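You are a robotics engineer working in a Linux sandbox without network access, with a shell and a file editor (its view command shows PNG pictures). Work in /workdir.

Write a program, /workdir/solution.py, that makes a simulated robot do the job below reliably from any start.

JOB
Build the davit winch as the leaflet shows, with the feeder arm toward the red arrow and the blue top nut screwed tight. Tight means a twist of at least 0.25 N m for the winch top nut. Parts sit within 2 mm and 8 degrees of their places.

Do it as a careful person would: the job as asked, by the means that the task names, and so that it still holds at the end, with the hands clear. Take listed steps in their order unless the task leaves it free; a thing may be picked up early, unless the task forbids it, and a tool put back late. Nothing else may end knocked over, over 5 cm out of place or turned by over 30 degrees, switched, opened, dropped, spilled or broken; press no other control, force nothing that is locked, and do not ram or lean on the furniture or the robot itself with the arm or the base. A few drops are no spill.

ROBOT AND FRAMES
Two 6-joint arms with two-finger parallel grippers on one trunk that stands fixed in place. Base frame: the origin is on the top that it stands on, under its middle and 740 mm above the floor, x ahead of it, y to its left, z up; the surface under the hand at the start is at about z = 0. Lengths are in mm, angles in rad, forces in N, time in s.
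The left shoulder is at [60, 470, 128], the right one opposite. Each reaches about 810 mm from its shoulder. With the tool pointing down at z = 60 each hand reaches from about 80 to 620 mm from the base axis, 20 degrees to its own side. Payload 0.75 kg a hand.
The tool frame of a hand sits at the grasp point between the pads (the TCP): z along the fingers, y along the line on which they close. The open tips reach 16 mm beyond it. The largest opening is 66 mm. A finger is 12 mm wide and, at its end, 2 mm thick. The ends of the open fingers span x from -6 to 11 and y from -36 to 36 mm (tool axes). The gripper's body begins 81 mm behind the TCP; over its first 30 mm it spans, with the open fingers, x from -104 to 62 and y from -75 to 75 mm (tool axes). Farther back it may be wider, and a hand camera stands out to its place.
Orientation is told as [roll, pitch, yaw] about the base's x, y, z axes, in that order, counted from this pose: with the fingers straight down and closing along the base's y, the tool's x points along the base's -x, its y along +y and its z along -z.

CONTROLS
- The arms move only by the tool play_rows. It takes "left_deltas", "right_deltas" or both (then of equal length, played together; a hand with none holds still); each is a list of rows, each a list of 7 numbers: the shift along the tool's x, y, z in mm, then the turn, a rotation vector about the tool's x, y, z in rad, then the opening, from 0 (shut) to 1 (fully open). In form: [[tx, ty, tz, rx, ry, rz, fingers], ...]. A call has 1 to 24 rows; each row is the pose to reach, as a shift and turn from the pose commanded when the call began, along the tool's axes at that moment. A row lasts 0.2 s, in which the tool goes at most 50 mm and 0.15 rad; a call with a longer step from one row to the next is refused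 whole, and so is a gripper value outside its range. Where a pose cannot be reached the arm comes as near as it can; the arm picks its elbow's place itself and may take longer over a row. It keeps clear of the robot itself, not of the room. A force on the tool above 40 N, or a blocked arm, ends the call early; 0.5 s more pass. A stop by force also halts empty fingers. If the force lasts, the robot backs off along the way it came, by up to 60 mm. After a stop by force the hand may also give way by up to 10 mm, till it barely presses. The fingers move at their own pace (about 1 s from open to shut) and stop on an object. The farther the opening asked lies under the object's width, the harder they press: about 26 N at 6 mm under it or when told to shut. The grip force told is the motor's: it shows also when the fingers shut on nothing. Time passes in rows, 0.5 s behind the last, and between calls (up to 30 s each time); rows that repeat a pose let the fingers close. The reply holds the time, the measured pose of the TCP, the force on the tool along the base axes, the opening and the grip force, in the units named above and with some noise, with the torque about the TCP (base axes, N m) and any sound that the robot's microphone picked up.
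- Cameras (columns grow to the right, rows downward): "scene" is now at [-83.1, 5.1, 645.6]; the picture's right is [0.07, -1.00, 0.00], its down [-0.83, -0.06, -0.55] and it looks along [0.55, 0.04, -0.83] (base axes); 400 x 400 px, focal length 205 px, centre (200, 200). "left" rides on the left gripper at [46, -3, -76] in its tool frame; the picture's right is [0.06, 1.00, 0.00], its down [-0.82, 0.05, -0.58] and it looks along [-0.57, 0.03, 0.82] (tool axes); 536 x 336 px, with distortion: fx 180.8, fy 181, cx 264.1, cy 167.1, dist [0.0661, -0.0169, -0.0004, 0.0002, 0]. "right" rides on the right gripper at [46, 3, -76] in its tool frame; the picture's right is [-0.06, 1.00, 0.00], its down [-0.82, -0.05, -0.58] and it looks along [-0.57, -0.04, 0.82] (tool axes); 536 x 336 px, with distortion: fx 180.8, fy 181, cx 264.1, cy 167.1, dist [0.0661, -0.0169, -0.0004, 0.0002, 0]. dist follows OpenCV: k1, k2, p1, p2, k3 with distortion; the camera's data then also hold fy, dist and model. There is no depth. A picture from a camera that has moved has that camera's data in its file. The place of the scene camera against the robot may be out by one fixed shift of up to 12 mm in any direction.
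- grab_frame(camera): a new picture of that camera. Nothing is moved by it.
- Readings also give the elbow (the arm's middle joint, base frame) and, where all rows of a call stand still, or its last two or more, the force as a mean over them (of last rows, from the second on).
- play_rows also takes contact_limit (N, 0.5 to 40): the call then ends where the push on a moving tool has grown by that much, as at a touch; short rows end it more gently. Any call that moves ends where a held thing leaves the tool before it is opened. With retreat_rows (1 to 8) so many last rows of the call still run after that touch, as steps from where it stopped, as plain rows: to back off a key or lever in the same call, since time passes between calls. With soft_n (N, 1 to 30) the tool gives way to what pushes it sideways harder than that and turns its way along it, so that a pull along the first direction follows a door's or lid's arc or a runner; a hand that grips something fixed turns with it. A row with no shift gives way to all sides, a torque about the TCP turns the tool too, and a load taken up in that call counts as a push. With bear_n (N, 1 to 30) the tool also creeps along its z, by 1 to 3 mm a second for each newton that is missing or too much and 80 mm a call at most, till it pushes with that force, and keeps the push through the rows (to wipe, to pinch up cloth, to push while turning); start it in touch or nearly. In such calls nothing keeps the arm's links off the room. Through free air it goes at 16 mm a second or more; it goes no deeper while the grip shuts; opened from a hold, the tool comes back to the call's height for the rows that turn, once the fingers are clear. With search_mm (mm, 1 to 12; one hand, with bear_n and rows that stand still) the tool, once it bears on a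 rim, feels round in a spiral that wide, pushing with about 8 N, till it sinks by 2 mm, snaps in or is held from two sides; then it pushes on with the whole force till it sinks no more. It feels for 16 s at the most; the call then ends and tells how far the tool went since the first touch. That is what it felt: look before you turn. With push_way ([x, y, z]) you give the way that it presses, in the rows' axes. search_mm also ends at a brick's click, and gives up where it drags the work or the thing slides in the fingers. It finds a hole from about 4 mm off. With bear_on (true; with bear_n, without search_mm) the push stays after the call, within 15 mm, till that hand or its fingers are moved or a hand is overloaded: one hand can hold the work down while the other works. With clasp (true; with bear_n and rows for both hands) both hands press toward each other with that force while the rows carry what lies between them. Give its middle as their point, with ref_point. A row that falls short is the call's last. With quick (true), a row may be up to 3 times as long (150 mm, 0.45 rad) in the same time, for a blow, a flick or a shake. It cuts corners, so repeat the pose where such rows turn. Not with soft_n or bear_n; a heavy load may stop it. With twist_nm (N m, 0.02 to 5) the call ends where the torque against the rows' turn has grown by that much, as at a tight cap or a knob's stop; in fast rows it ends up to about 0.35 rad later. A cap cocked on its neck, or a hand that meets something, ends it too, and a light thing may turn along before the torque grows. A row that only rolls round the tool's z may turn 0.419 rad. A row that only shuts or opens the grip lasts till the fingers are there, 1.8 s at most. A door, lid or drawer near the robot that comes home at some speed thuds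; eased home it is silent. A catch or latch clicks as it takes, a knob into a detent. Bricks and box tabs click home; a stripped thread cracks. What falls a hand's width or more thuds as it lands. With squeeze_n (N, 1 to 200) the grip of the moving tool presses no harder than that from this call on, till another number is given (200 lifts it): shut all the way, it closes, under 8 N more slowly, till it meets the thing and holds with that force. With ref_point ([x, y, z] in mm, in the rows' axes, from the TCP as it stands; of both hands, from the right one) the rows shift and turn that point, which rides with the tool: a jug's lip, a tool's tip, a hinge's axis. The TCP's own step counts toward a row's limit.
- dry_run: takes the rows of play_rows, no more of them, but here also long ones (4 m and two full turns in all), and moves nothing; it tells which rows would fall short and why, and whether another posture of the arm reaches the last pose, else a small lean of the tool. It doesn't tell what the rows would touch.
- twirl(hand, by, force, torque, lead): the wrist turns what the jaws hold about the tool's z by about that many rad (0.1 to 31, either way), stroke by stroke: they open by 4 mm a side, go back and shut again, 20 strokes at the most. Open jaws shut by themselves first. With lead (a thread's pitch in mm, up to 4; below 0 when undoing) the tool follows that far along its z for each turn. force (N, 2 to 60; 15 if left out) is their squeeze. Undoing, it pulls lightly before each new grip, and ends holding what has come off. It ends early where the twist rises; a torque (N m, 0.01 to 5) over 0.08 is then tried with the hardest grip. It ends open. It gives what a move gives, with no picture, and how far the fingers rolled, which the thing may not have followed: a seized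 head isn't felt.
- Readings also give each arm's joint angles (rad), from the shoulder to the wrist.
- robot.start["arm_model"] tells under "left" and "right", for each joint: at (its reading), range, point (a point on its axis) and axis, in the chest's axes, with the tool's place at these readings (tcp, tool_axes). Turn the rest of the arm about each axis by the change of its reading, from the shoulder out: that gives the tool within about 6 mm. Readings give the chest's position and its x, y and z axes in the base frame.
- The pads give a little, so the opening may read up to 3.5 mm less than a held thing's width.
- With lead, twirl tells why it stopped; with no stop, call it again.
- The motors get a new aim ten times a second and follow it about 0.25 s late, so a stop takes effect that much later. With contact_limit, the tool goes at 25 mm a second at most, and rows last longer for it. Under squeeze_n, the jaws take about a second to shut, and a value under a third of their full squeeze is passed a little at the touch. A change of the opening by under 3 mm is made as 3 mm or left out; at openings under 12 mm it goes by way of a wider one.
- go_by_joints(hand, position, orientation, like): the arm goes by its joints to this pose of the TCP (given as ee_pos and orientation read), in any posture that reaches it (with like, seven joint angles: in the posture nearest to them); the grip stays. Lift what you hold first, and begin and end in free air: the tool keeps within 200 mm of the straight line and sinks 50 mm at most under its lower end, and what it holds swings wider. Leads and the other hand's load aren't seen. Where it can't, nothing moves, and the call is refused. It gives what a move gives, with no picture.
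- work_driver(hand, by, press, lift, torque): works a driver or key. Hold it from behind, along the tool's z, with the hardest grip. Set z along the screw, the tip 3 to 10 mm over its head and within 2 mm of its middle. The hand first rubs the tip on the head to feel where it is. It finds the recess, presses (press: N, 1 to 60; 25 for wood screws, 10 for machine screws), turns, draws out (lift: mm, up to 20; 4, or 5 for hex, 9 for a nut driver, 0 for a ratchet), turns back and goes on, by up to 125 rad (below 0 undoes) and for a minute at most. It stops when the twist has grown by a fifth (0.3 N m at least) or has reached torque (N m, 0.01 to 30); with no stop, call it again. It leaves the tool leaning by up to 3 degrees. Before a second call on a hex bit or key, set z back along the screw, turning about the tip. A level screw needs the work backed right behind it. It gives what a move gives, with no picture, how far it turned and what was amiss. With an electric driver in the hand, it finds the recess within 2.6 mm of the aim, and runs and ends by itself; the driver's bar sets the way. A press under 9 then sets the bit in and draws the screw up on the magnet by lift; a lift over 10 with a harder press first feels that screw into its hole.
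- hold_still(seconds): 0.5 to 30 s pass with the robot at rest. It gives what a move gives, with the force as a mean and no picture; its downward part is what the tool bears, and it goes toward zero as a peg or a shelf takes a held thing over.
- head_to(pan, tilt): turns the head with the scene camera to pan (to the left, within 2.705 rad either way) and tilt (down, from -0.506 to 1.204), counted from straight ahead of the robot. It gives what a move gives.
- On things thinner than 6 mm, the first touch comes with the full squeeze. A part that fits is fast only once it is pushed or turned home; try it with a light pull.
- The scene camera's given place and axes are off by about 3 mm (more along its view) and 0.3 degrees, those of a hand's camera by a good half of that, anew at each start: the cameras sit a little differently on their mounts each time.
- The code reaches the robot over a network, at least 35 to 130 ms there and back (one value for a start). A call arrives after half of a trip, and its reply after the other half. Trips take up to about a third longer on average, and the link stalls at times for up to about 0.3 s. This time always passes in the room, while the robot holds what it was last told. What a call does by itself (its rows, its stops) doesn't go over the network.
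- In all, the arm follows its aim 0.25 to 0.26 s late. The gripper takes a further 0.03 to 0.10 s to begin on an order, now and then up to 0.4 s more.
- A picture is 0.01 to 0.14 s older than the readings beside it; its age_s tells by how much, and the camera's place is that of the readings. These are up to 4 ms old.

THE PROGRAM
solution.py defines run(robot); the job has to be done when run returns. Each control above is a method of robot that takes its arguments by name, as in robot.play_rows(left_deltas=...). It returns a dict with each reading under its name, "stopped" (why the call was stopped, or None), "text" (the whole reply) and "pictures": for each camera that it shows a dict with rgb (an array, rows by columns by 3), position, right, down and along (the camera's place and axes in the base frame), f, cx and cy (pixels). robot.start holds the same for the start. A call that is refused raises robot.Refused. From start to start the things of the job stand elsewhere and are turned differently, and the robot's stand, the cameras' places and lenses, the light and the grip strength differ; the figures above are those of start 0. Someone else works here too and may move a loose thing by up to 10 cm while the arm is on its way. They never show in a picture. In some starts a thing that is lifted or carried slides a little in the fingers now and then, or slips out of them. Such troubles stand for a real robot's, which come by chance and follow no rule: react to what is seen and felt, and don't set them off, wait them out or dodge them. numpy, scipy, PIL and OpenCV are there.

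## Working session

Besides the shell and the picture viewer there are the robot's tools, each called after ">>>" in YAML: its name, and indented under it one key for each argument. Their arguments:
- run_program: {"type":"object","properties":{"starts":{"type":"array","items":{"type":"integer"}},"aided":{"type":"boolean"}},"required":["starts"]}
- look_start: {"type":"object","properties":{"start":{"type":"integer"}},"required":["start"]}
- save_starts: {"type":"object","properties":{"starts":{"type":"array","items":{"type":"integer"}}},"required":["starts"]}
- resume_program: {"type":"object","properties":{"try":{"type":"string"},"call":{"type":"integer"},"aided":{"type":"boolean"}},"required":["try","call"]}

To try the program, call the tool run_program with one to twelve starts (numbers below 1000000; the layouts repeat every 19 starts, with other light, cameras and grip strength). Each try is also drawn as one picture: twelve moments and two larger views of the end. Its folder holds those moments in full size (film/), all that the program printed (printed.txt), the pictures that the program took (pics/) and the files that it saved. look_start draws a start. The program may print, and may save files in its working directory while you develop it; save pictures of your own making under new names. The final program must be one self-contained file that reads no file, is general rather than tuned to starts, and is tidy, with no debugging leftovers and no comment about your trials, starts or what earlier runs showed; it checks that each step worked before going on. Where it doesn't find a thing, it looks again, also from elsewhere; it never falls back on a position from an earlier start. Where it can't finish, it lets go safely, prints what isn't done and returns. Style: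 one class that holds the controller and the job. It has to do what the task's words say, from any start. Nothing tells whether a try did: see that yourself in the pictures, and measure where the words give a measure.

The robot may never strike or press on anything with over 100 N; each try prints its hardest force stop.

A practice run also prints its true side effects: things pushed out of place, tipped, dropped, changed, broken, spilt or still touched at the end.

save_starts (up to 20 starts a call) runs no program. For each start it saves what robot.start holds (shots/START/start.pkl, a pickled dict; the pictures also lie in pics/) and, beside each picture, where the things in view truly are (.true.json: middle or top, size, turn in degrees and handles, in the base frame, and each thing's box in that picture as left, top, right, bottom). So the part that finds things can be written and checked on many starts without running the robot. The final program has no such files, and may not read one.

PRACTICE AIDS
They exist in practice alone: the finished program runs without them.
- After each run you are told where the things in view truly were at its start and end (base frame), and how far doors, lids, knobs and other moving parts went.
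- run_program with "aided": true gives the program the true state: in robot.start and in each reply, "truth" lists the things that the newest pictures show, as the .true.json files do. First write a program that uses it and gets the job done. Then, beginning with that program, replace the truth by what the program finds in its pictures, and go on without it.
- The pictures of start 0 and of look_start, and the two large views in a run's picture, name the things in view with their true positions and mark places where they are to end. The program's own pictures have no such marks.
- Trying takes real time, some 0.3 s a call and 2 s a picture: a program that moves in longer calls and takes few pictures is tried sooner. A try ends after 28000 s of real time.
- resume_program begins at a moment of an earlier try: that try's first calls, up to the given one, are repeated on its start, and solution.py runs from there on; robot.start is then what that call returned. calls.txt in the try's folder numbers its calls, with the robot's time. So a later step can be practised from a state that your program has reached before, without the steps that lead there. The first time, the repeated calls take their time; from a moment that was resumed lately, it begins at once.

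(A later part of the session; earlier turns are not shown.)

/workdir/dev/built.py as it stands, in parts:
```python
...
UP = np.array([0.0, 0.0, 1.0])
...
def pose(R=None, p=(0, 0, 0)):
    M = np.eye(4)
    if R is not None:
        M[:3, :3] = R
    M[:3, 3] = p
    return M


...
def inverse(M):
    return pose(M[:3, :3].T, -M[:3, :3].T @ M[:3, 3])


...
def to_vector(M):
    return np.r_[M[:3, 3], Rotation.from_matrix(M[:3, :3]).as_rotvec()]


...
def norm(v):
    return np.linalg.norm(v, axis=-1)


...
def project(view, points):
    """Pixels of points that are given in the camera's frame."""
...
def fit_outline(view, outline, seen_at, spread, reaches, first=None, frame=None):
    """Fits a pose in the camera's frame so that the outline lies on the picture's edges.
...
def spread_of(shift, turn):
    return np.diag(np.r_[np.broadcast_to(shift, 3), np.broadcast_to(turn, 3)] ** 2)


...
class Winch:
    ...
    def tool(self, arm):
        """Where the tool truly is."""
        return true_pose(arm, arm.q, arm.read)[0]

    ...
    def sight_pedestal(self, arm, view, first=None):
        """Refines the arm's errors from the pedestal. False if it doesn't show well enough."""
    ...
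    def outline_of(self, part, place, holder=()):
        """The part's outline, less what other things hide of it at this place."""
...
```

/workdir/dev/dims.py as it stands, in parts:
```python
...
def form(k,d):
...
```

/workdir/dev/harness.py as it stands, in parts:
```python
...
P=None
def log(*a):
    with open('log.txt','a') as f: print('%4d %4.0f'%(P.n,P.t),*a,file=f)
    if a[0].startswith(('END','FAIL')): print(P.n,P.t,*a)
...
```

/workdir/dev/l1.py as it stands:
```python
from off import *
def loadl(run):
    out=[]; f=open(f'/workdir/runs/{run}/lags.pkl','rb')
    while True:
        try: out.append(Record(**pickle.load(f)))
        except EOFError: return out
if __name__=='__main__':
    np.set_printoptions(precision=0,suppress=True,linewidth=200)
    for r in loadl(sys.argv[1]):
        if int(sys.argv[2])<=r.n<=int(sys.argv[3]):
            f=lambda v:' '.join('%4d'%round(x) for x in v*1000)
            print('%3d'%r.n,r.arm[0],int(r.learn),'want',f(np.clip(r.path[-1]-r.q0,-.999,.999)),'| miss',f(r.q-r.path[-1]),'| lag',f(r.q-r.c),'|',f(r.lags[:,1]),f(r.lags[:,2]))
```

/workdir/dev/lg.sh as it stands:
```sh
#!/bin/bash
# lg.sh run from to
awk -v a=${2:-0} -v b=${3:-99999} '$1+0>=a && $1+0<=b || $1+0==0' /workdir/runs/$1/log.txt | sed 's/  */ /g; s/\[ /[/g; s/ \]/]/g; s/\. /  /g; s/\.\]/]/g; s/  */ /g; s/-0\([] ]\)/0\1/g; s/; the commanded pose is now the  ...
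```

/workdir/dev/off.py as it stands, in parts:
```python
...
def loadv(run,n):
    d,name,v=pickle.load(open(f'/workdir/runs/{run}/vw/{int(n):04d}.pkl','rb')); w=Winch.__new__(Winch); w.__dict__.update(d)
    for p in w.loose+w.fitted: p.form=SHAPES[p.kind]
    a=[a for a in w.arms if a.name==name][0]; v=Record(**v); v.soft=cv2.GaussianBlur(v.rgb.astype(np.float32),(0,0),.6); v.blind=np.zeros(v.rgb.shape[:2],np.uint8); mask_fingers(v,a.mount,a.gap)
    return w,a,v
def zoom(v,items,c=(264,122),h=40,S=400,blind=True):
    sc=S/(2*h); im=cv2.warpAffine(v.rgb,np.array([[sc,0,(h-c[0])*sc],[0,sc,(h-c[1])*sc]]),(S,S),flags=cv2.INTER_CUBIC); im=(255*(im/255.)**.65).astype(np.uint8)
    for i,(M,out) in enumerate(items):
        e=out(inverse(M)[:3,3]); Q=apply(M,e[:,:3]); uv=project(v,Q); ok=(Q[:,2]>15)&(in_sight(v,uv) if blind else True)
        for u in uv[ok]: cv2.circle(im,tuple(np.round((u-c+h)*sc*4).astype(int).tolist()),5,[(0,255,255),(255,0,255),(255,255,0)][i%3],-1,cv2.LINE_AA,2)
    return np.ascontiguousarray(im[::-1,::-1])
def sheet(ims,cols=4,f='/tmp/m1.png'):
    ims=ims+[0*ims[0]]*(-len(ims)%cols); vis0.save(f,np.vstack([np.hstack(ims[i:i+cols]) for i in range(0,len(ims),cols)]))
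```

```bash
cd /workdir; cat dev/l2.py dev/z1.py dev/z8.py; for s in 4 14; do W=170 dev/lg.sh 014_start$s | sed -n '/SNAP 15/,/SNAP 16/p' | grep -v 'part [01]' | head -42; done; grep -h PUT runs/014_start*/log.txt | cut -c1-110
```

```text
from l1 import *
S=pickle.load(open('/workdir/shots/0/start.pkl','rb'))
arms={h:arm_dimensions(S['arm_model'][h],np.array([0,0,128.])) for h in('left','right')}
def loads(a,q):
    tool,points,axes=forward(a,q)
    places=[(points[1]+points[2])/2,(points[2]+points[3])/2,(points[3]+tool[:3,3])/2]; L=np.zeros(6)
    for place,(m,j) in zip(places,[(0.8,2),(0.7,4),(1.0,6)]): L[:j]-=m*(np.cross(place-points,UP)*-axes).sum(1)[:j]*-1
    return L/[1,600,400,100,100,100]
def data(runs):
    D=[]
    for run in runs:
        for r in loadl(run):
            if not(r.ok and r.learn): continue
            p=np.vstack([r.q0,r.path]); moved=np.zeros(6); last=r.q0
            for q in r.path:
                going=abs(q-last)>(0.0015 if len(r.path)>1 else 1e-5); st=np.where(going,q-last,0); moved=np.where(st*moved<0,st,moved+st); last=np.where(going,q,last)
            D.append(Record(key=run[-3:]+r.arm[0],moved=moved,lag=(r.q-r.c)*1000,L=loads(arms[r.arm],r.q),held=r.held,q=r.q,dq=r.q-r.q0,big=len(r.path)>3,n=r.n))
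    return D
if __name__=='__main__':
  np.set_printoptions(precision=1,suppress=True,linewidth=200)
  D=data([d.split('/')[-1] for d in sorted(glob.glob('/workdir/runs/014*'))])
  for j in range(6):
    print('joint',j,'load range',np.percentile([d.L[j] for d in D],[5,95]).round(2)*10)
    for key in sorted({d.key for d in D}):
        E=[d for d in D if d.key==key and abs(d.moved[j])>.006 and d.held!='drum']
        if len(E)<25: continue
        X=np.array([[1,-np.sign(d.moved[j]),d.L[j],-np.sign(d.moved[j])*abs(d.L[j])] for d in E]); y=np.array([d.lag[j] for d in E])
        b=np.linalg.solve(X.T@X+.02*np.eye(4),X.T@y); r=y-X@b; big=np.array([d.big for d in E])
        b0=np.linalg.lstsq(X[:,:2],y,rcond=None)[0]
        print('  ',key,len(E),b,'rms %.1f (small %.1f big %.1f) plain %.1f'%(r.std(),r[~big].std(),r[big].std(),(y-X[:,:2]@b0).std()))
from off import *
# z1.py run h n1 n2 ...   raw and overlay zooms of in-hand views
run=sys.argv[1]; h=int(sys.argv[2]); ims=[[],[]]
for n in sys.argv[3:]:
    w,a,v=loadv(run,n); cam=w.tool(a)@a.mount
    items=[(inverse(cam)@w.pedestal,lambda e:pedestal_outline(e))]
    if a.held:
        M=inverse(a.mount)@a.grip@a.illusion; items.append((M,lambda e:part_outline(a.held.form,e))); c=project(v,M[:3,3]+M[:3,2]*a.held.form.height/2)
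    else: c=np.array([264,122.])
    ims[0].append(zoom(v,[],c,h,420)); ims[1].append(zoom(v,items,c,h,420))
sheet(ims[0]+ims[1],len(ims[0]))
from off import *
import copy
f=SHAPES['feeder arm']
def out(e):
    E=part_outline(f,e); return E
def out2(e):
    g=copy.copy(f); g.prisms=[]
    hexa=hexagon(24.1); vert=[segment([*c,0],[*c,8.3],4,.15) for c in hexa if c@e[:2]<0]
    return np.vstack([part_outline(g,e),loop(hexa,8.3,2,.15),segment((21,7.4,8.3),(45.5,7.4,8.3),10),segment((21,-7.4,8.3),(45.5,-7.4,8.3),10),segment((45.5,7.4,8.3),(45.5,-7.4,8.3),6)])
ims=[]
for run,n in(('014_start4',60),('014_start4',64),('014_start4',68),('014_start4',75),('014_start4',109),('014_start14',42)):
    w,a,v=loadv(run,n); M=inverse(a.mount)@a.grip@a.illusion
    for o in(out,out2):
        R=[fit_outline(v,o,M@pose(rot(2,y)),spread_of(1.5,(.03,.03,.1)),(6,4,3,2,1.5)) for y in np.radians([-30,-15,0,15,30])]
        print(n,['%d/%.2f/%.0f'%(r.count,r.support,np.degrees(yaw_of(inverse(M)@r.pose))) for r in R])
    r=max(R,key=lambda r:r.count); ims.append(zoom(v,[(r.pose,out2)],project(v,M[:3,3]+10*M[:3,2]),65,420))
sheet(ims,3)
 45 132 SNAP 15
 45 132 PLAN feeder arm left cost 0.1 tilt 10.0 yaw -5.4 -5.4 to [362 68 142] 0.7s
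 46 139 travel left [587 283 103] miss [1 -0.6 1.1]
 48 141 straight z 71.2 miss [0.8 1.2 1.1] [-0.1 0.3 0.1] F [1.3, 0.5, 4.3]
 48 141 nudge z 59.4 miss [0.7 1.2 1.1] [-0.1 0.3 0.1]
 50 143 nudge z 48.3 miss [-0.4 1.4 0] [-0.1 0.3 0]
 52 144 nudge z 44.3 miss [0.1 0.9 -2.3] [-0.2 -0.2 0.1]
 54 147 gap 0 -> 41.7 33.0
 55 148 straight z 68.5 miss [-0.9 0.2 -4.6] [0.4 0.7 -0.3] F [6.9, -2.8, -6.8]
 56 148 watch ['0.70/61', '0.81/70'] dgrip [0 0 -0.3] [0 0 0] off [310.7 -3.9 49.2] [0.9 0.1 0.9] | ped none 0.00
 57 152 travel left [362 68 202] miss [1.8 0.8 -1.3]
 58 152 watch ['0.75/65', '0.78/66'] dgrip [0 0 0] [0 0 0] off [1.7 -0.4 42.7] [-0.2 -0.3 0.2] | ped 0.86/188 odd 0.7 d [-0.2 0.2 -0.1]
 59 154 lower 171.0 -> 172.6 [1.3 -0.2] [-0.1 -0.2 0.3] F [8 -12 3]
 60 154 watch ['0.71/61', '0.71/60'] dgrip [0 0 0] [0 0 0] off [1 0 30.7] [-0.1 -0.1 0.3] | ped 0.90/193 odd 0.9 d [0.2 0.1 -0.2]
 61 156 lower 166.5 -> 167.2 [0.1 -0.3] [-0.2 0.2 0] F [8 -13 3]
 62 156 watch ['0.74/64', '0.74/63'] dgrip [0 0 0] [0 0 0] off [-0.1 -0.3 25.5] [-0.1 0.3 -0.1] | ped 0.88/188 odd 1.7 d [-0.4 0.1 0]
 63 157 lower 163.0 -> 162.5 [-0.1 0.8] [-0.1 0.2 -0.2] F [8 -13 2]
 64 157 watch ['0.72/63', '0.82/71'] dgrip [0 0 0] [0 0 0] off [-0.2 0.4 20.7] [-0.1 0.3 -0.2] | ped 0.89/189 odd 0.5 d [0.1 0 0.1]
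 65 160 lower 156.0 -> 154.5 [0.1 0.9] [-0.3 -0.1 -0.1] F [3 -5 -2]
 66 160 watch ['0.30/25', '0.72/57'] dgrip [-1.5 0 1] [0 5.8 -3.2] off [0.7 -0.6 12] [3.8 4.2 3] | ped 0.86/182 odd 1.0 d [0.2 0.1 -0.3]
 67 162 lower 148.0 -> 152.4 [1.3 0] [-0.7 0.1 -0.1] F [6 -12 4]
 68 162 watch ['0.70/56', '0.64/51'] dgrip [0 0 0] [0 0 0] off [1 -0.1 10.8] [-0.8 0.1 -0.2] | ped 0.87/183 odd 0.5 d [0.2 0 0.2]
 69 180  {'bear_n': 5,  'search_mm': 3} | stopped: None | 
 70 181  {'contact_limit': 0.5} |  2 (left hand): the force on the tool changed by as much as was asked; the commanded pose now lies on the row's line, as far along as th
 70 181 FELT [0.4 1 -0.9] level 152.0 F [-1.0, 1.0, -1.1]
 71 181 watch ['0.64/51', '0.69/54'] dgrip [0 0 0] [0 0 0] off [1.2 -0.6 10.2] [-2.6 0.7 -1.4] | ped 0.88/182 odd 0.8 d [-0.2 -0.1 -0.2]
 72 183 straight z 179.1 miss [0.8 1.1 2.2] [-0.6 0 0] F [-5.8, 11.7, -4.5]
 73 183 watch ['0.65/52', '0.75/59'] dgrip [0 0 0] [0 0 0] off [0.5 0 23.9] [-0.4 0.5 0] | ped 0.87/187 odd 0.4 d [0 0.1 0.2]
 74 185 lower 163.0 -> 166.8 [-1.3 0.6] [-0.1 0.7 -0.5] F [-5 8 -3]
 75 185 watch ['0.64/51', '0.63/49'] dgrip [0 0 0] [0 0 0] off [-1.7 0.5 25.2] [-0.2 0.7 -0.5] | ped 0.90/196 odd 0.4 d [0.1 0 -0.1]
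 76 187 lower 158.5 -> 160.2 [-0.3 0.4] [0.5 0.4 0.1] F [-4 10 -4]
 77 187 watch ['0.65/52', '0.71/57'] dgrip [0 0 0] [0 0 0] off [-0.2 0.6 17.9] [0.8 0.3 0.2] | ped 0.87/185 odd 0.8 d [-0.1 -0.1 0]
 78 189 lower 155.0 -> 154.6 [0.6 -1.3] [0.1 0.2 0.3] F [2 -2 3]
 79 189 watch ['0.62/50', '0.72/58'] dgrip [0 0 0] [0 0 0] off [0.3 -1.4 12.7] [0.2 0.3 0.3] | ped 0.87/186 odd 0.6 d [0.1 0.2 0.1]
 80 191 lower 148.0 -> 152.4 [0.9 -1.5] [-0.1 0.4 0.1] F [3 -5 12]
 81 191 watch ['0.64/51', '0.74/57'] dgrip [0 0 0] [0 0 0] off [0.4 -1.4 10.5] [-0.1 0.4 0.1] | ped 0.88/186 odd 0.7 d [-0.2 0 0.1]
 82 208  {'bear_n': 5,  'search_mm': 3} | stopped: None | 
 83 209  {'contact_limit': 0.5} |  2 (left hand): the force on the tool changed by as much as was asked; the commanded pose now lies on the row's line, as far along as th
 83 209 FELT [0.3 2.2 -1] level 151.5 F [4.3, -6.5, 2.1]
 84 209 watch ['0.60/46', '0.67/51'] dgrip [0 0 0] [0 0 0] off [1.1 -0.4 9.6] [-0.3 2.1 -4.1] | ped 0.89/187 odd 0.6 d [-0.1 -0.2 -0.1]
 85 211 straight z 179.1 miss [0.9 2 2] [-0.4 -0.2 0.1] F [-5.9, 11.1, -4.5]
 86 211 watch ['0.59/47', '0.61/48'] dgrip [0 0 0] [0 0 0] off [1.5 0.8 23.7] [-0.4 0.2 0.1] | ped 0.87/187 odd 0.2 d [0.1 0 0]
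 27 73 SNAP 15
 27 73 PLAN feeder arm left cost 0.1 tilt 10.0 yaw -4.2 -4.8 to [354 76 142] 0.7s
 28 77 travel left [578 292 103] miss [-2.3 -1.5 -0.3]
 30 79 straight z 71.2 miss [0 -0.9 0] [-0.2 0.1 0.2] F [0.2, -0.6, 3.7]
 30 79 nudge z 59.4 miss [0 -0.9 0] [-0.2 0.1 0.2]
 32 81 nudge z 48.3 miss [0.1 -1.3 0.9] [-0.3 -0.1 0.1]
 34 83 nudge z 44.3 miss [0 -0.4 -0.2] [0 -0.2 0.1]
 36 85 gap 0 -> 42.3 31.9
 37 87 straight z 70.4 miss [-0.6 0 -7.2] [0.2 0.8 0.1] F [1.9, -0.4, -6.9]
 38 87 watch ['0.76/68', '0.76/68'] dgrip [0 0 -0.2] [0 0.2 -0.1] off [309.9 -5.4 45.9] [0.9 0.4 1.1] | ped none 0.00
 39 90 travel left [355 76 203] miss [0.2 0.6 -1.4]
 40 90 watch ['0.64/57', '0.67/60'] dgrip [0 0 0] [0 0 0] off [0.7 0.2 43.1] [0.2 -0.4 0.4] | ped 0.86/182 odd 1.1 d [0 -0.1 0.5]
 41 92 lower 171.0 -> 168.4 [-0.1 0.5] [0.1 -0.1 0.1] F [8 -12 0]
 42 92 watch ['0.70/62', '0.69/62'] dgrip [0 0 0] [0 0 0] off [-0.1 0.6 26.5] [0.2 0 0.2] | ped 0.89/187 odd 0.9 d [0 0 -0.1]
 43 94 lower 166.5 -> 166.7 [0 0.1] [0 -0.2 0] F [9 -14 2]
 44 94 watch ['0.67/60', '0.69/61'] dgrip [0 0 0] [0 0 0] off [0.2 0.1 24.6] [0 -0.1 0] | ped 0.90/189 odd 0.8 d [-0.1 0 0]
 45 95 lower 163.0 -> 165.0 [0 0.3] [-0.1 -0.1 -0.1] F [8 -12 2]
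 46 95 watch ['0.65/58', '0.69/61'] dgrip [0 0 0] [0 0 0] off [0 -0.1 23.1] [0 0 0] | ped 0.90/188 odd 0.9 d [0.1 0.2 0]
 47 97 lower 156.0 -> 157.8 [0.3 0.3] [-0.2 -0.1 -0.1] F [7 -12 2]
 48 97 watch ['0.66/59', '0.72/64'] dgrip [0 0 0] [0 0 0] off [0 -0.1 15.8] [-0.2 0 0] | ped 0.85/172 odd 0.7 d [0.2 -0.1 0.1]
 49 99 lower 155.0 -> 154.9 [0.4 0] [-0.3 -0.1 0] F [8 -12 1]
 50 99 watch ['0.72/64', '0.72/64'] dgrip [0 0 0] [0 0 0] off [0.2 -0.1 12.9] [-0.2 0 0] | ped 0.87/174 odd 0.7 d [-0.1 -0.1 0.1]
 51 100 lower 148.0 -> 148.7 [0.6 -0.3] [-0.4 0.1 0.1] F [8 -12 1]
 52 100 watch ['0.65/48', '0.68/50'] dgrip [0 0 0] [0 0 0] off [0.4 -0.3 6.5] [-0.4 0.1 0.2] | ped 0.86/168 odd 0.8 d [-0.1 -0.2 -0.1]
 53 102 lower 139.5 -> 143.0 [0.7 -0.2] [-0.7 0.1 0.2] F [9 -12 3]
 54 104 lower 136.0 -> 143.1 [0.7 -0.3] [-1.6 0.3 0] F [7 -10 7]
 55 105 lower 132.0 -> 142.2 [0.8 -0.4] [-1.7 0.2 -0.1] F [-6 8 12]
 57 106 watch ['0.56/35', '0.78/46'] dgrip [0.3 0.1 -0.7] [0.9 3.4 3.2] off [0.4 0 1] [0.8 2.4 -3.4] | ped 0.84/163 odd 0.5 d [-0.1 -0.1 0]
 58 107 gap 48 -> 48.2 0.1
 59 109 straight z 185.1 miss [0 0.1 0.3] [-0.2 -0.2 0.1] F [1.2, -2.7, -4.6]
 60 109 PUT feeder arm ('0.73', array([1.1, -0.6, 0])) ped 0.84/180 odd 1.0 d [0.3 0 0.3]
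 60 109 SNAP 16
  68  144 PUT thrust ring ('0.78', array([-0.9, -0.6,  0. ])) ped 0.74/169 odd 0.5 d [ 0.   0.  -0.2]
 109  191 PUT bearing ('0.70', array([ 0.1, -1.1,  0. ])) ped 0.81/177 odd 0.6 d [ 0.1 -0.   0.2]
 140  246 PUT spacer None ped 0.72/96 odd 0.8 d [ 0.  -0.  -0.2]
 180  298 PUT drum None ped 0.73/64 odd 0.8 d [ 0.  -0.1  0.3]
 217  339 PUT jaw ('0.57', array([ 1.6, -1.7,  0. ])) ped 0.74/50 odd 0.6 d [ 0.2 -0.1 -0.1]
  55  110 PUT pawl ('0.91', array([ 0.4, -0.1,  0. ])) ped 0.80/105 odd 0.7 d [-0.2  0.  -0.3]
  76  138 PUT pawl ('0.86', array([-1.8, -0.4,  0. ])) ped 0.90/53 odd 0.7 d [-0.3 -0.1 -0.3]
 104  178 PUT axle ('0.78', array([ 0. , -0.3,  0. ])) ped 0.86/122 odd 0.3 d [-0.1  0.  -0.1]
 134  216 PUT axle ('0.88', array([0.6, 0.1, 0. ])) ped 0.86/99 odd 0.4 d [-0.1 -0.1  0. ]
 164  259 PUT large gear ('0.82', array([ 0.9, -0.3,  0. ])) ped 0.90/126 odd 0.5 d [ 0.1 -0.1 -0.1]
 195  302 PUT large gear ('0.80', array([-1.2,  0.7,  0. ])) ped 0.90/111 odd 0.7 d [-0.2 -0.1 -0. ]
 223  342 PUT small gear ('0.89', array([ 1.3, -0.8,  0. ])) ped 0.89/124 odd 0.8 d [-0.2 -0.1  0.1]
 252  377 PUT small gear ('0.83', array([1.1, 0. , 0. ])) ped 0.95/105 odd 0.4 d [-0.  -0.  -0.2]
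  60  109 PUT feeder arm ('0.73', array([ 1.1, -0.6,  0. ])) ped 0.84/180 odd 1.0 d [ 0.3 -0.   0.3]
  90  151 PUT spindle ('0.67', array([ 0.4, -0.2,  0. ])) ped 0.92/161 odd 0.6 d [0.2 0.2 0.1]
  57  127 PUT pawl ('0.84', array([-0.3, -0.3,  0. ])) ped none 0.00
  83  160 PUT pawl ('0.83', array([0.5, 0.1, 0. ])) ped 0.90/104 odd 0.5 d [-0.1 -0.1 -0.1]
 112  218 PUT axle ('0.78', array([ 0. , -0.4,  0. ])) ped 0.82/122 odd 0.4 d [0. 0. 0.]
 140  256 PUT axle ('1.00', array([0.8, 0.3, 0. ])) ped 0.84/103 odd 0.4 d [-0.1  0.   0.1]
 161  284 PUT large gear ('0.95', array([-1.1, -0.1,  0. ])) ped none 0.00
 202  337 PUT large gear ('0.91', array([-1.2, -0. ,  0. ])) ped 0.91/126 odd 1.3 d [0.2 0.2 0.5]
 232  376 PUT large gear ('0.74', array([ 0.2, -0.6,  0. ])) ped 0.86/108 odd 0.2 d [-0. -0. -0.]
 269  422 PUT small gear ('0.78', array([ 1. , -0.3,  0. ])) ped 0.84/95 odd 0.7 d [-0.1  0.3  0. ]
 142  289 PUT spindle ('0.65', array([-0. ,  0.3,  0. ])) ped 0.89/167 odd 0.5 d [0.  0.2 0.1]
 164  320 PUT top nut ('1.00', array([-0.6,  0.6,  0. ])) ped none 0.00
 201  394 PUT top nut ('0.84', array([-0.5,  0.7,  0. ])) ped 0.94/142 odd 1.4 d [-0.1 -0.6  0.2]
  65  137 PUT bearing ('0.51', array([-0.3,  0.2,  0. ])) ped 0.89/183 odd 1.0 d [0.  0.  0.3]
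 110  188 PUT spacer None ped 0.86/157 odd 0.8 d [ 0.1  0.  -0.1]
 147  235 PUT bearing ('0.65', array([0.1, 0.4, 0. ])) ped 0.87/193 odd 0.8 d [ 0.2 -0.1 -0.3]
 185  279 PUT drum None ped 0.79/69 odd 0.5 d [ 0.1 -0.1 -0. ]
 226  323 PUT jaw ('0.73', array([ 0.3, -0.7,  0. ])) ped 0.75/50 odd 0.5 d [ 0.  -0.1  0.3]
 260  382 PUT jaw ('0.52', array([ 0.2, -0.3,  0. ])) ped 0.66/35 odd 0.7 d [ 0.   0.  -0.2]
```

```bash
cd /workdir; cat > dev/z9.py <<'E'
from off import *
ims=[]
for spec in sys.argv[1:]:
    run,n,h=spec.split(':'); w,a,v=loadv(run,n); v.camera=cam=w.tool(a)@a.mount
    part=min([p for p in w.loose+w.fitted],key=lambda p:norm(p.place[:3,3]+p.form.height*UP-w.tool(a)[:3,3]))
    M=inverse(cam)@part.place; c=project(v,M[:3,3]+M[:3,2]*part.form.height*.8)
    out=w.outline_of(part,part.place,part.holder)
    r=fit_outline(v,out,M,spread_of((1,1,.5),.01),(4,3,2,1.5)); print(spec,part.kind,part.place[:3,3],r.support,r.count,to_vector(inverse(M)@r.pose))
    ims+=[zoom(v,[],c,int(h),400),zoom(v,[(M,out)],c,int(h),400)]
sheet(ims,4)
E
cd dev; python3 z9.py 014_start0:140:50 014_start8:110:50 014_start0:180:70 014_start4:53:70 014_start8:260:70 014_start14:60:70
```

```text
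014_start0:140:50 spacer [358.53  85.63  90.  ] 0.35714285714285715 25 [-0.29  0.21  0.03  0.    0.    0.  ]
014_start8:110:50 spacer [356.17  79.36  90.  ] 0.2898550724637681 20 [-0.31  0.83 -0.2  -0.    0.    0.  ]
014_start0:180:70 drum [358.53  85.63  36.  ] 0.3333333333333333 37 [0.03 0.36 0.04 0.   0.   0.  ]
014_start4:53:70 feeder arm [586.84 282.31  38.2 ] 0.7428571428571429 104 [ 0.34 -0.44 -0.15 -0.01  0.   -0.  ]
014_start8:260:70 jaw [356.17  79.36 128.5 ] 0.5174825174825175 74 [ 0.42 -0.53  0.01 -0.   -0.    0.  ]
014_start14:60:70 feeder arm [354.33  76.21 142.  ] 0.7692307692307693 70 [ 0.81 -0.22  0.25  0.    0.   -0.01]
```

View /tmp/m1.png

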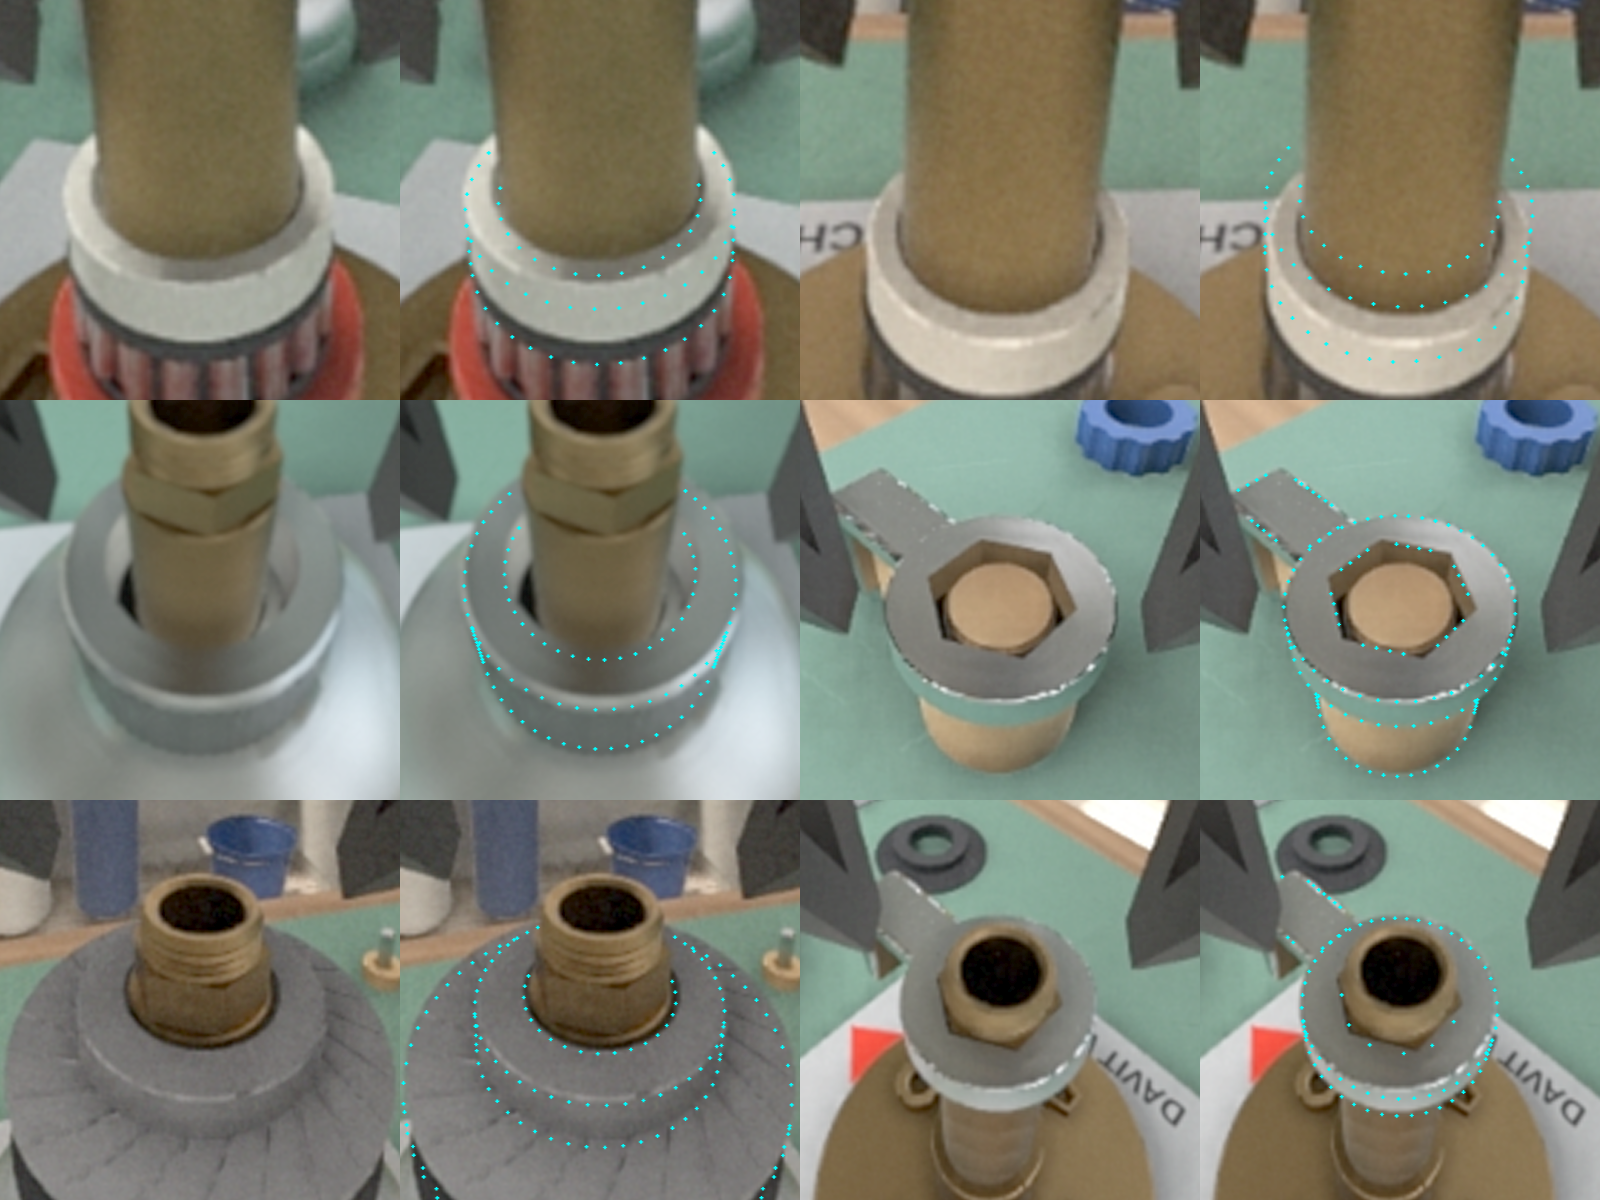

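```bash
cd /workdir; cat > dev/z10.py <<'E'
from off import *
import re
for run in sys.argv[1:]:
  for l in open(f'/workdir/runs/{run}/log.txt'):
    if ' PUT ' not in l: continue
    n=l.split()[0]; w,a,v=loadv(run,n); v.camera=cam=w.tool(a)@a.mount; w.sight_pedestal(a,v); cam=v.camera
    part=min([p for p in w.loose if p.kind in l],key=lambda p:norm(p.place[:2,3]-w.tool(a)[:2,3]))
    M=inverse(cam)@part.place; out=w.outline_of(part,part.place,part.holder)
    R=[fit_outline(v,out,M@pose(p=(0,0,dz)),spread_of((.6,.6,3),.01),(4,3,2,1.5)) for dz in(-8,-4,0,4,8)]
    r=max(R,key=lambda r:r.count); P=cam@r.pose
    print(run[4:],n,'%-12s'%part.kind,'seat %.1f'%part.place[2,3],'fit %.2f/%d'%(r.support,r.count),(P-part.place)[:2,3].round(1),'z %.1f'%P[2,3],[x.count for x in R])
E
cd dev; python3 z10.py 014_start0 014_start8 014_start1 014_start3 014_start4 014_start14; grep -h "lower" ../runs/014_start0/log.txt | sed -n '18,30p' | cut -c1-120
```

```text
start0 68 thrust ring  seat 66.8 fit 0.78/64 [ 0.3 -0.2] z 68.1 [31, 30, 64, 64, 33]
start0 109 bearing      seat 74.4 fit 0.66/52 [ 0.5 -0.6] z 75.7 [38, 40, 50, 52, 29]
start0 140 spacer       seat 90.0 fit 0.57/40 [0.1 0.4] z 93.0 [36, 32, 27, 40, 19]
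start0 180 drum         seat 36.0 fit 0.56/62 [ 0.1 -0.4] z 39.4 [31, 33, 35, 61, 62]
start0 217 jaw          seat 115.0 fit 0.60/91 [ 0.1 -0.8] z 117.5 [10, 15, 88, 91, 83]
start8 65 bearing      seat 74.4 fit 0.82/63 [ 0.2 -0.4] z 67.8 [46, 63, 40, 34, 32]
start8 110 spacer       seat 90.0 fit 0.59/41 [-0.1 -0.2] z 82.9 [41, 39, 21, 19, 15]
start8 147 bearing      seat 99.0 fit 0.76/54 [-0.4 -0. ] z 90.1 [54, 54, 53, 53, 34]
start8 185 drum         seat 36.0 fit 0.65/72 [ 0.2 -0.6] z 37.3 [40, 37, 40, 72, 72]
start8 226 jaw          seat 115.0 fit 0.74/112 [-0.2 -0.4] z 115.9 [31, 36, 110, 112, 41]
start8 260 jaw          seat 128.5 fit 0.53/75 [0.1 0.1] z 129.9 [37, 30, 75, 72, 43]
start1 55 pawl         seat 36.0 fit 0.91/39 [-0.1 -0.1] z 36.5 [24, 23, 39, 20, 13]
start1 76 pawl         seat 9.0 fit 0.81/57 [-0.4 -0.6] z 6.0 [51, 53, 57, 35, 22]
start1 104 axle         seat 36.0 fit 0.80/32 [-0.1 -0.1] z 36.1 [17, 21, 32, 24, 22]
start1 134 axle         seat 36.0 fit 0.88/35 [0.2 0.1] z 36.4 [30, 31, 35, 31, 25]
start1 164 large gear   seat 45.2 fit 0.82/54 [ 0.4 -0.2] z 46.0 [27, 16, 54, 19, 20]
start1 195 large gear   seat 45.2 fit 0.71/46 [0.2 0.2] z 46.3 [23, 19, 46, 18, 17]
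start1 223 small gear   seat 55.2 fit 0.89/48 [ 0.8 -0.7] z 56.1 [23, 21, 48, 16, 14]
start1 252 small gear   seat 55.2 fit 0.80/43 [-0.2  0.3] z 56.3 [21, 18, 43, 43, 13]
start3 57 pawl         seat 9.0 fit 0.87/61 [0.4 0.3] z 8.3 [36, 61, 61, 60, 30]
start3 83 pawl         seat 36.0 fit 0.81/42 [-0.1 -0. ] z 35.7 [19, 40, 42, 39, 17]
start3 112 axle         seat 36.0 fit 0.80/32 [-0.2 -0.1] z 36.2 [24, 27, 32, 20, 18]
start3 140 axle         seat 36.0 fit 0.95/38 [0.1 0.2] z 36.8 [24, 30, 38, 25, 24]
start3 161 large gear   seat 9.0 fit 0.93/74 [-0.9 -1. ] z 8.1 [20, 73, 74, 15, 7]
start3 202 large gear   seat 45.2 fit 0.90/61 [-0.2 -0.3] z 46.2 [22, 20, 61, 21, 10]
start3 232 large gear   seat 45.2 fit 0.79/52 [ 0.2 -0.1] z 45.9 [18, 14, 52, 18, 17]
start3 269 small gear   seat 55.2 fit 0.81/44 [0.2 0.2] z 56.2 [17, 16, 44, 44, 8]
start4 142 spindle      seat 75.5 fit 0.67/31 [-0.   0.1] z 75.5 [29, 24, 31, 15, 14]
start4 164 top nut      seat 9.0 fit 0.97/71 [0.7 0.2] z 7.5 [10, 71, 71, 6, 7]
start4 201 top nut      seat 159.0 fit 0.75/55 [-0.1  0.7] z 156.7 [22, 55, 54, 54, 45]
start14 60 feeder arm   seat 142.0 fit 0.80/73 [0.6 0.3] z 143.6 [34, 33, 73, 69, 57]
start14 90 spindle      seat 75.5 fit 0.67/30 [-0.1  0.2] z 68.0 [30, 14, 30, 30, 16]
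  94  176    lower 146.5 -> 148.1 [-0.1  0.3] [-0.3  0.2  0. ] F [-0.  2.  1.]
  96  177    lower 143.0 -> 144.8 [-0.3  0.3] [ 0.   0.1 -0.3] F [-2.  2.  1.]
  98  179    lower 136.0 -> 135.2 [-0.5 -0.7] [-0.5  0.  -0.2] F [ 2. -2.  5.]
 100  182    lower 80.4 -> 79.2 [-0.  -0.6] [-0.3  0.1  0.1] F [ 3. -2.  4.]
 102  184    lower 71.9 -> 76.2 [-0.5 -1.5] [-0.9  0.2 -0.5] F [-5.  7. -1.]
 103  186    lower 68.4 -> 75.4 [-0.5 -2.1] [-0.5  0.3 -0.1] F [-6.  6.  6.]
 104  187    lower 64.4 -> 75.0 [-0.3 -2.3] [-1.1  0.  -0.1] F [-1.  2. 18.]
 125  222    lower 171.0 -> 164.5 [0.5 0.8] [ 0.9 -1.  -0.2] F [13. 22.  4.]
 127  224    lower 156.0 -> 153.1 [1.  0.2] [ 0.7 -0.6 -0.1] F [12. 20.  4.]
 129  226    lower 148.0 -> 152.8 [ 0.5 -0.3] [ 0.4 -0.3 -0.1] F [10. 17.  6.]
 133  238    lower 87.5 -> 91.9 [-0.5  0.2] [ 0.1  0.4 -0.4] F [11. 17.  2.]
 134  240    lower 84.0 -> 91.9 [-0.5  0.3] [-0.3  1.6 -0.5] F [ 8. 14.  4.]
 135  241    lower 80.0 -> 91.8 [-1.4  0.4] [-0.4  1.9 -0.5] F [ -7. -12.  11.]
```

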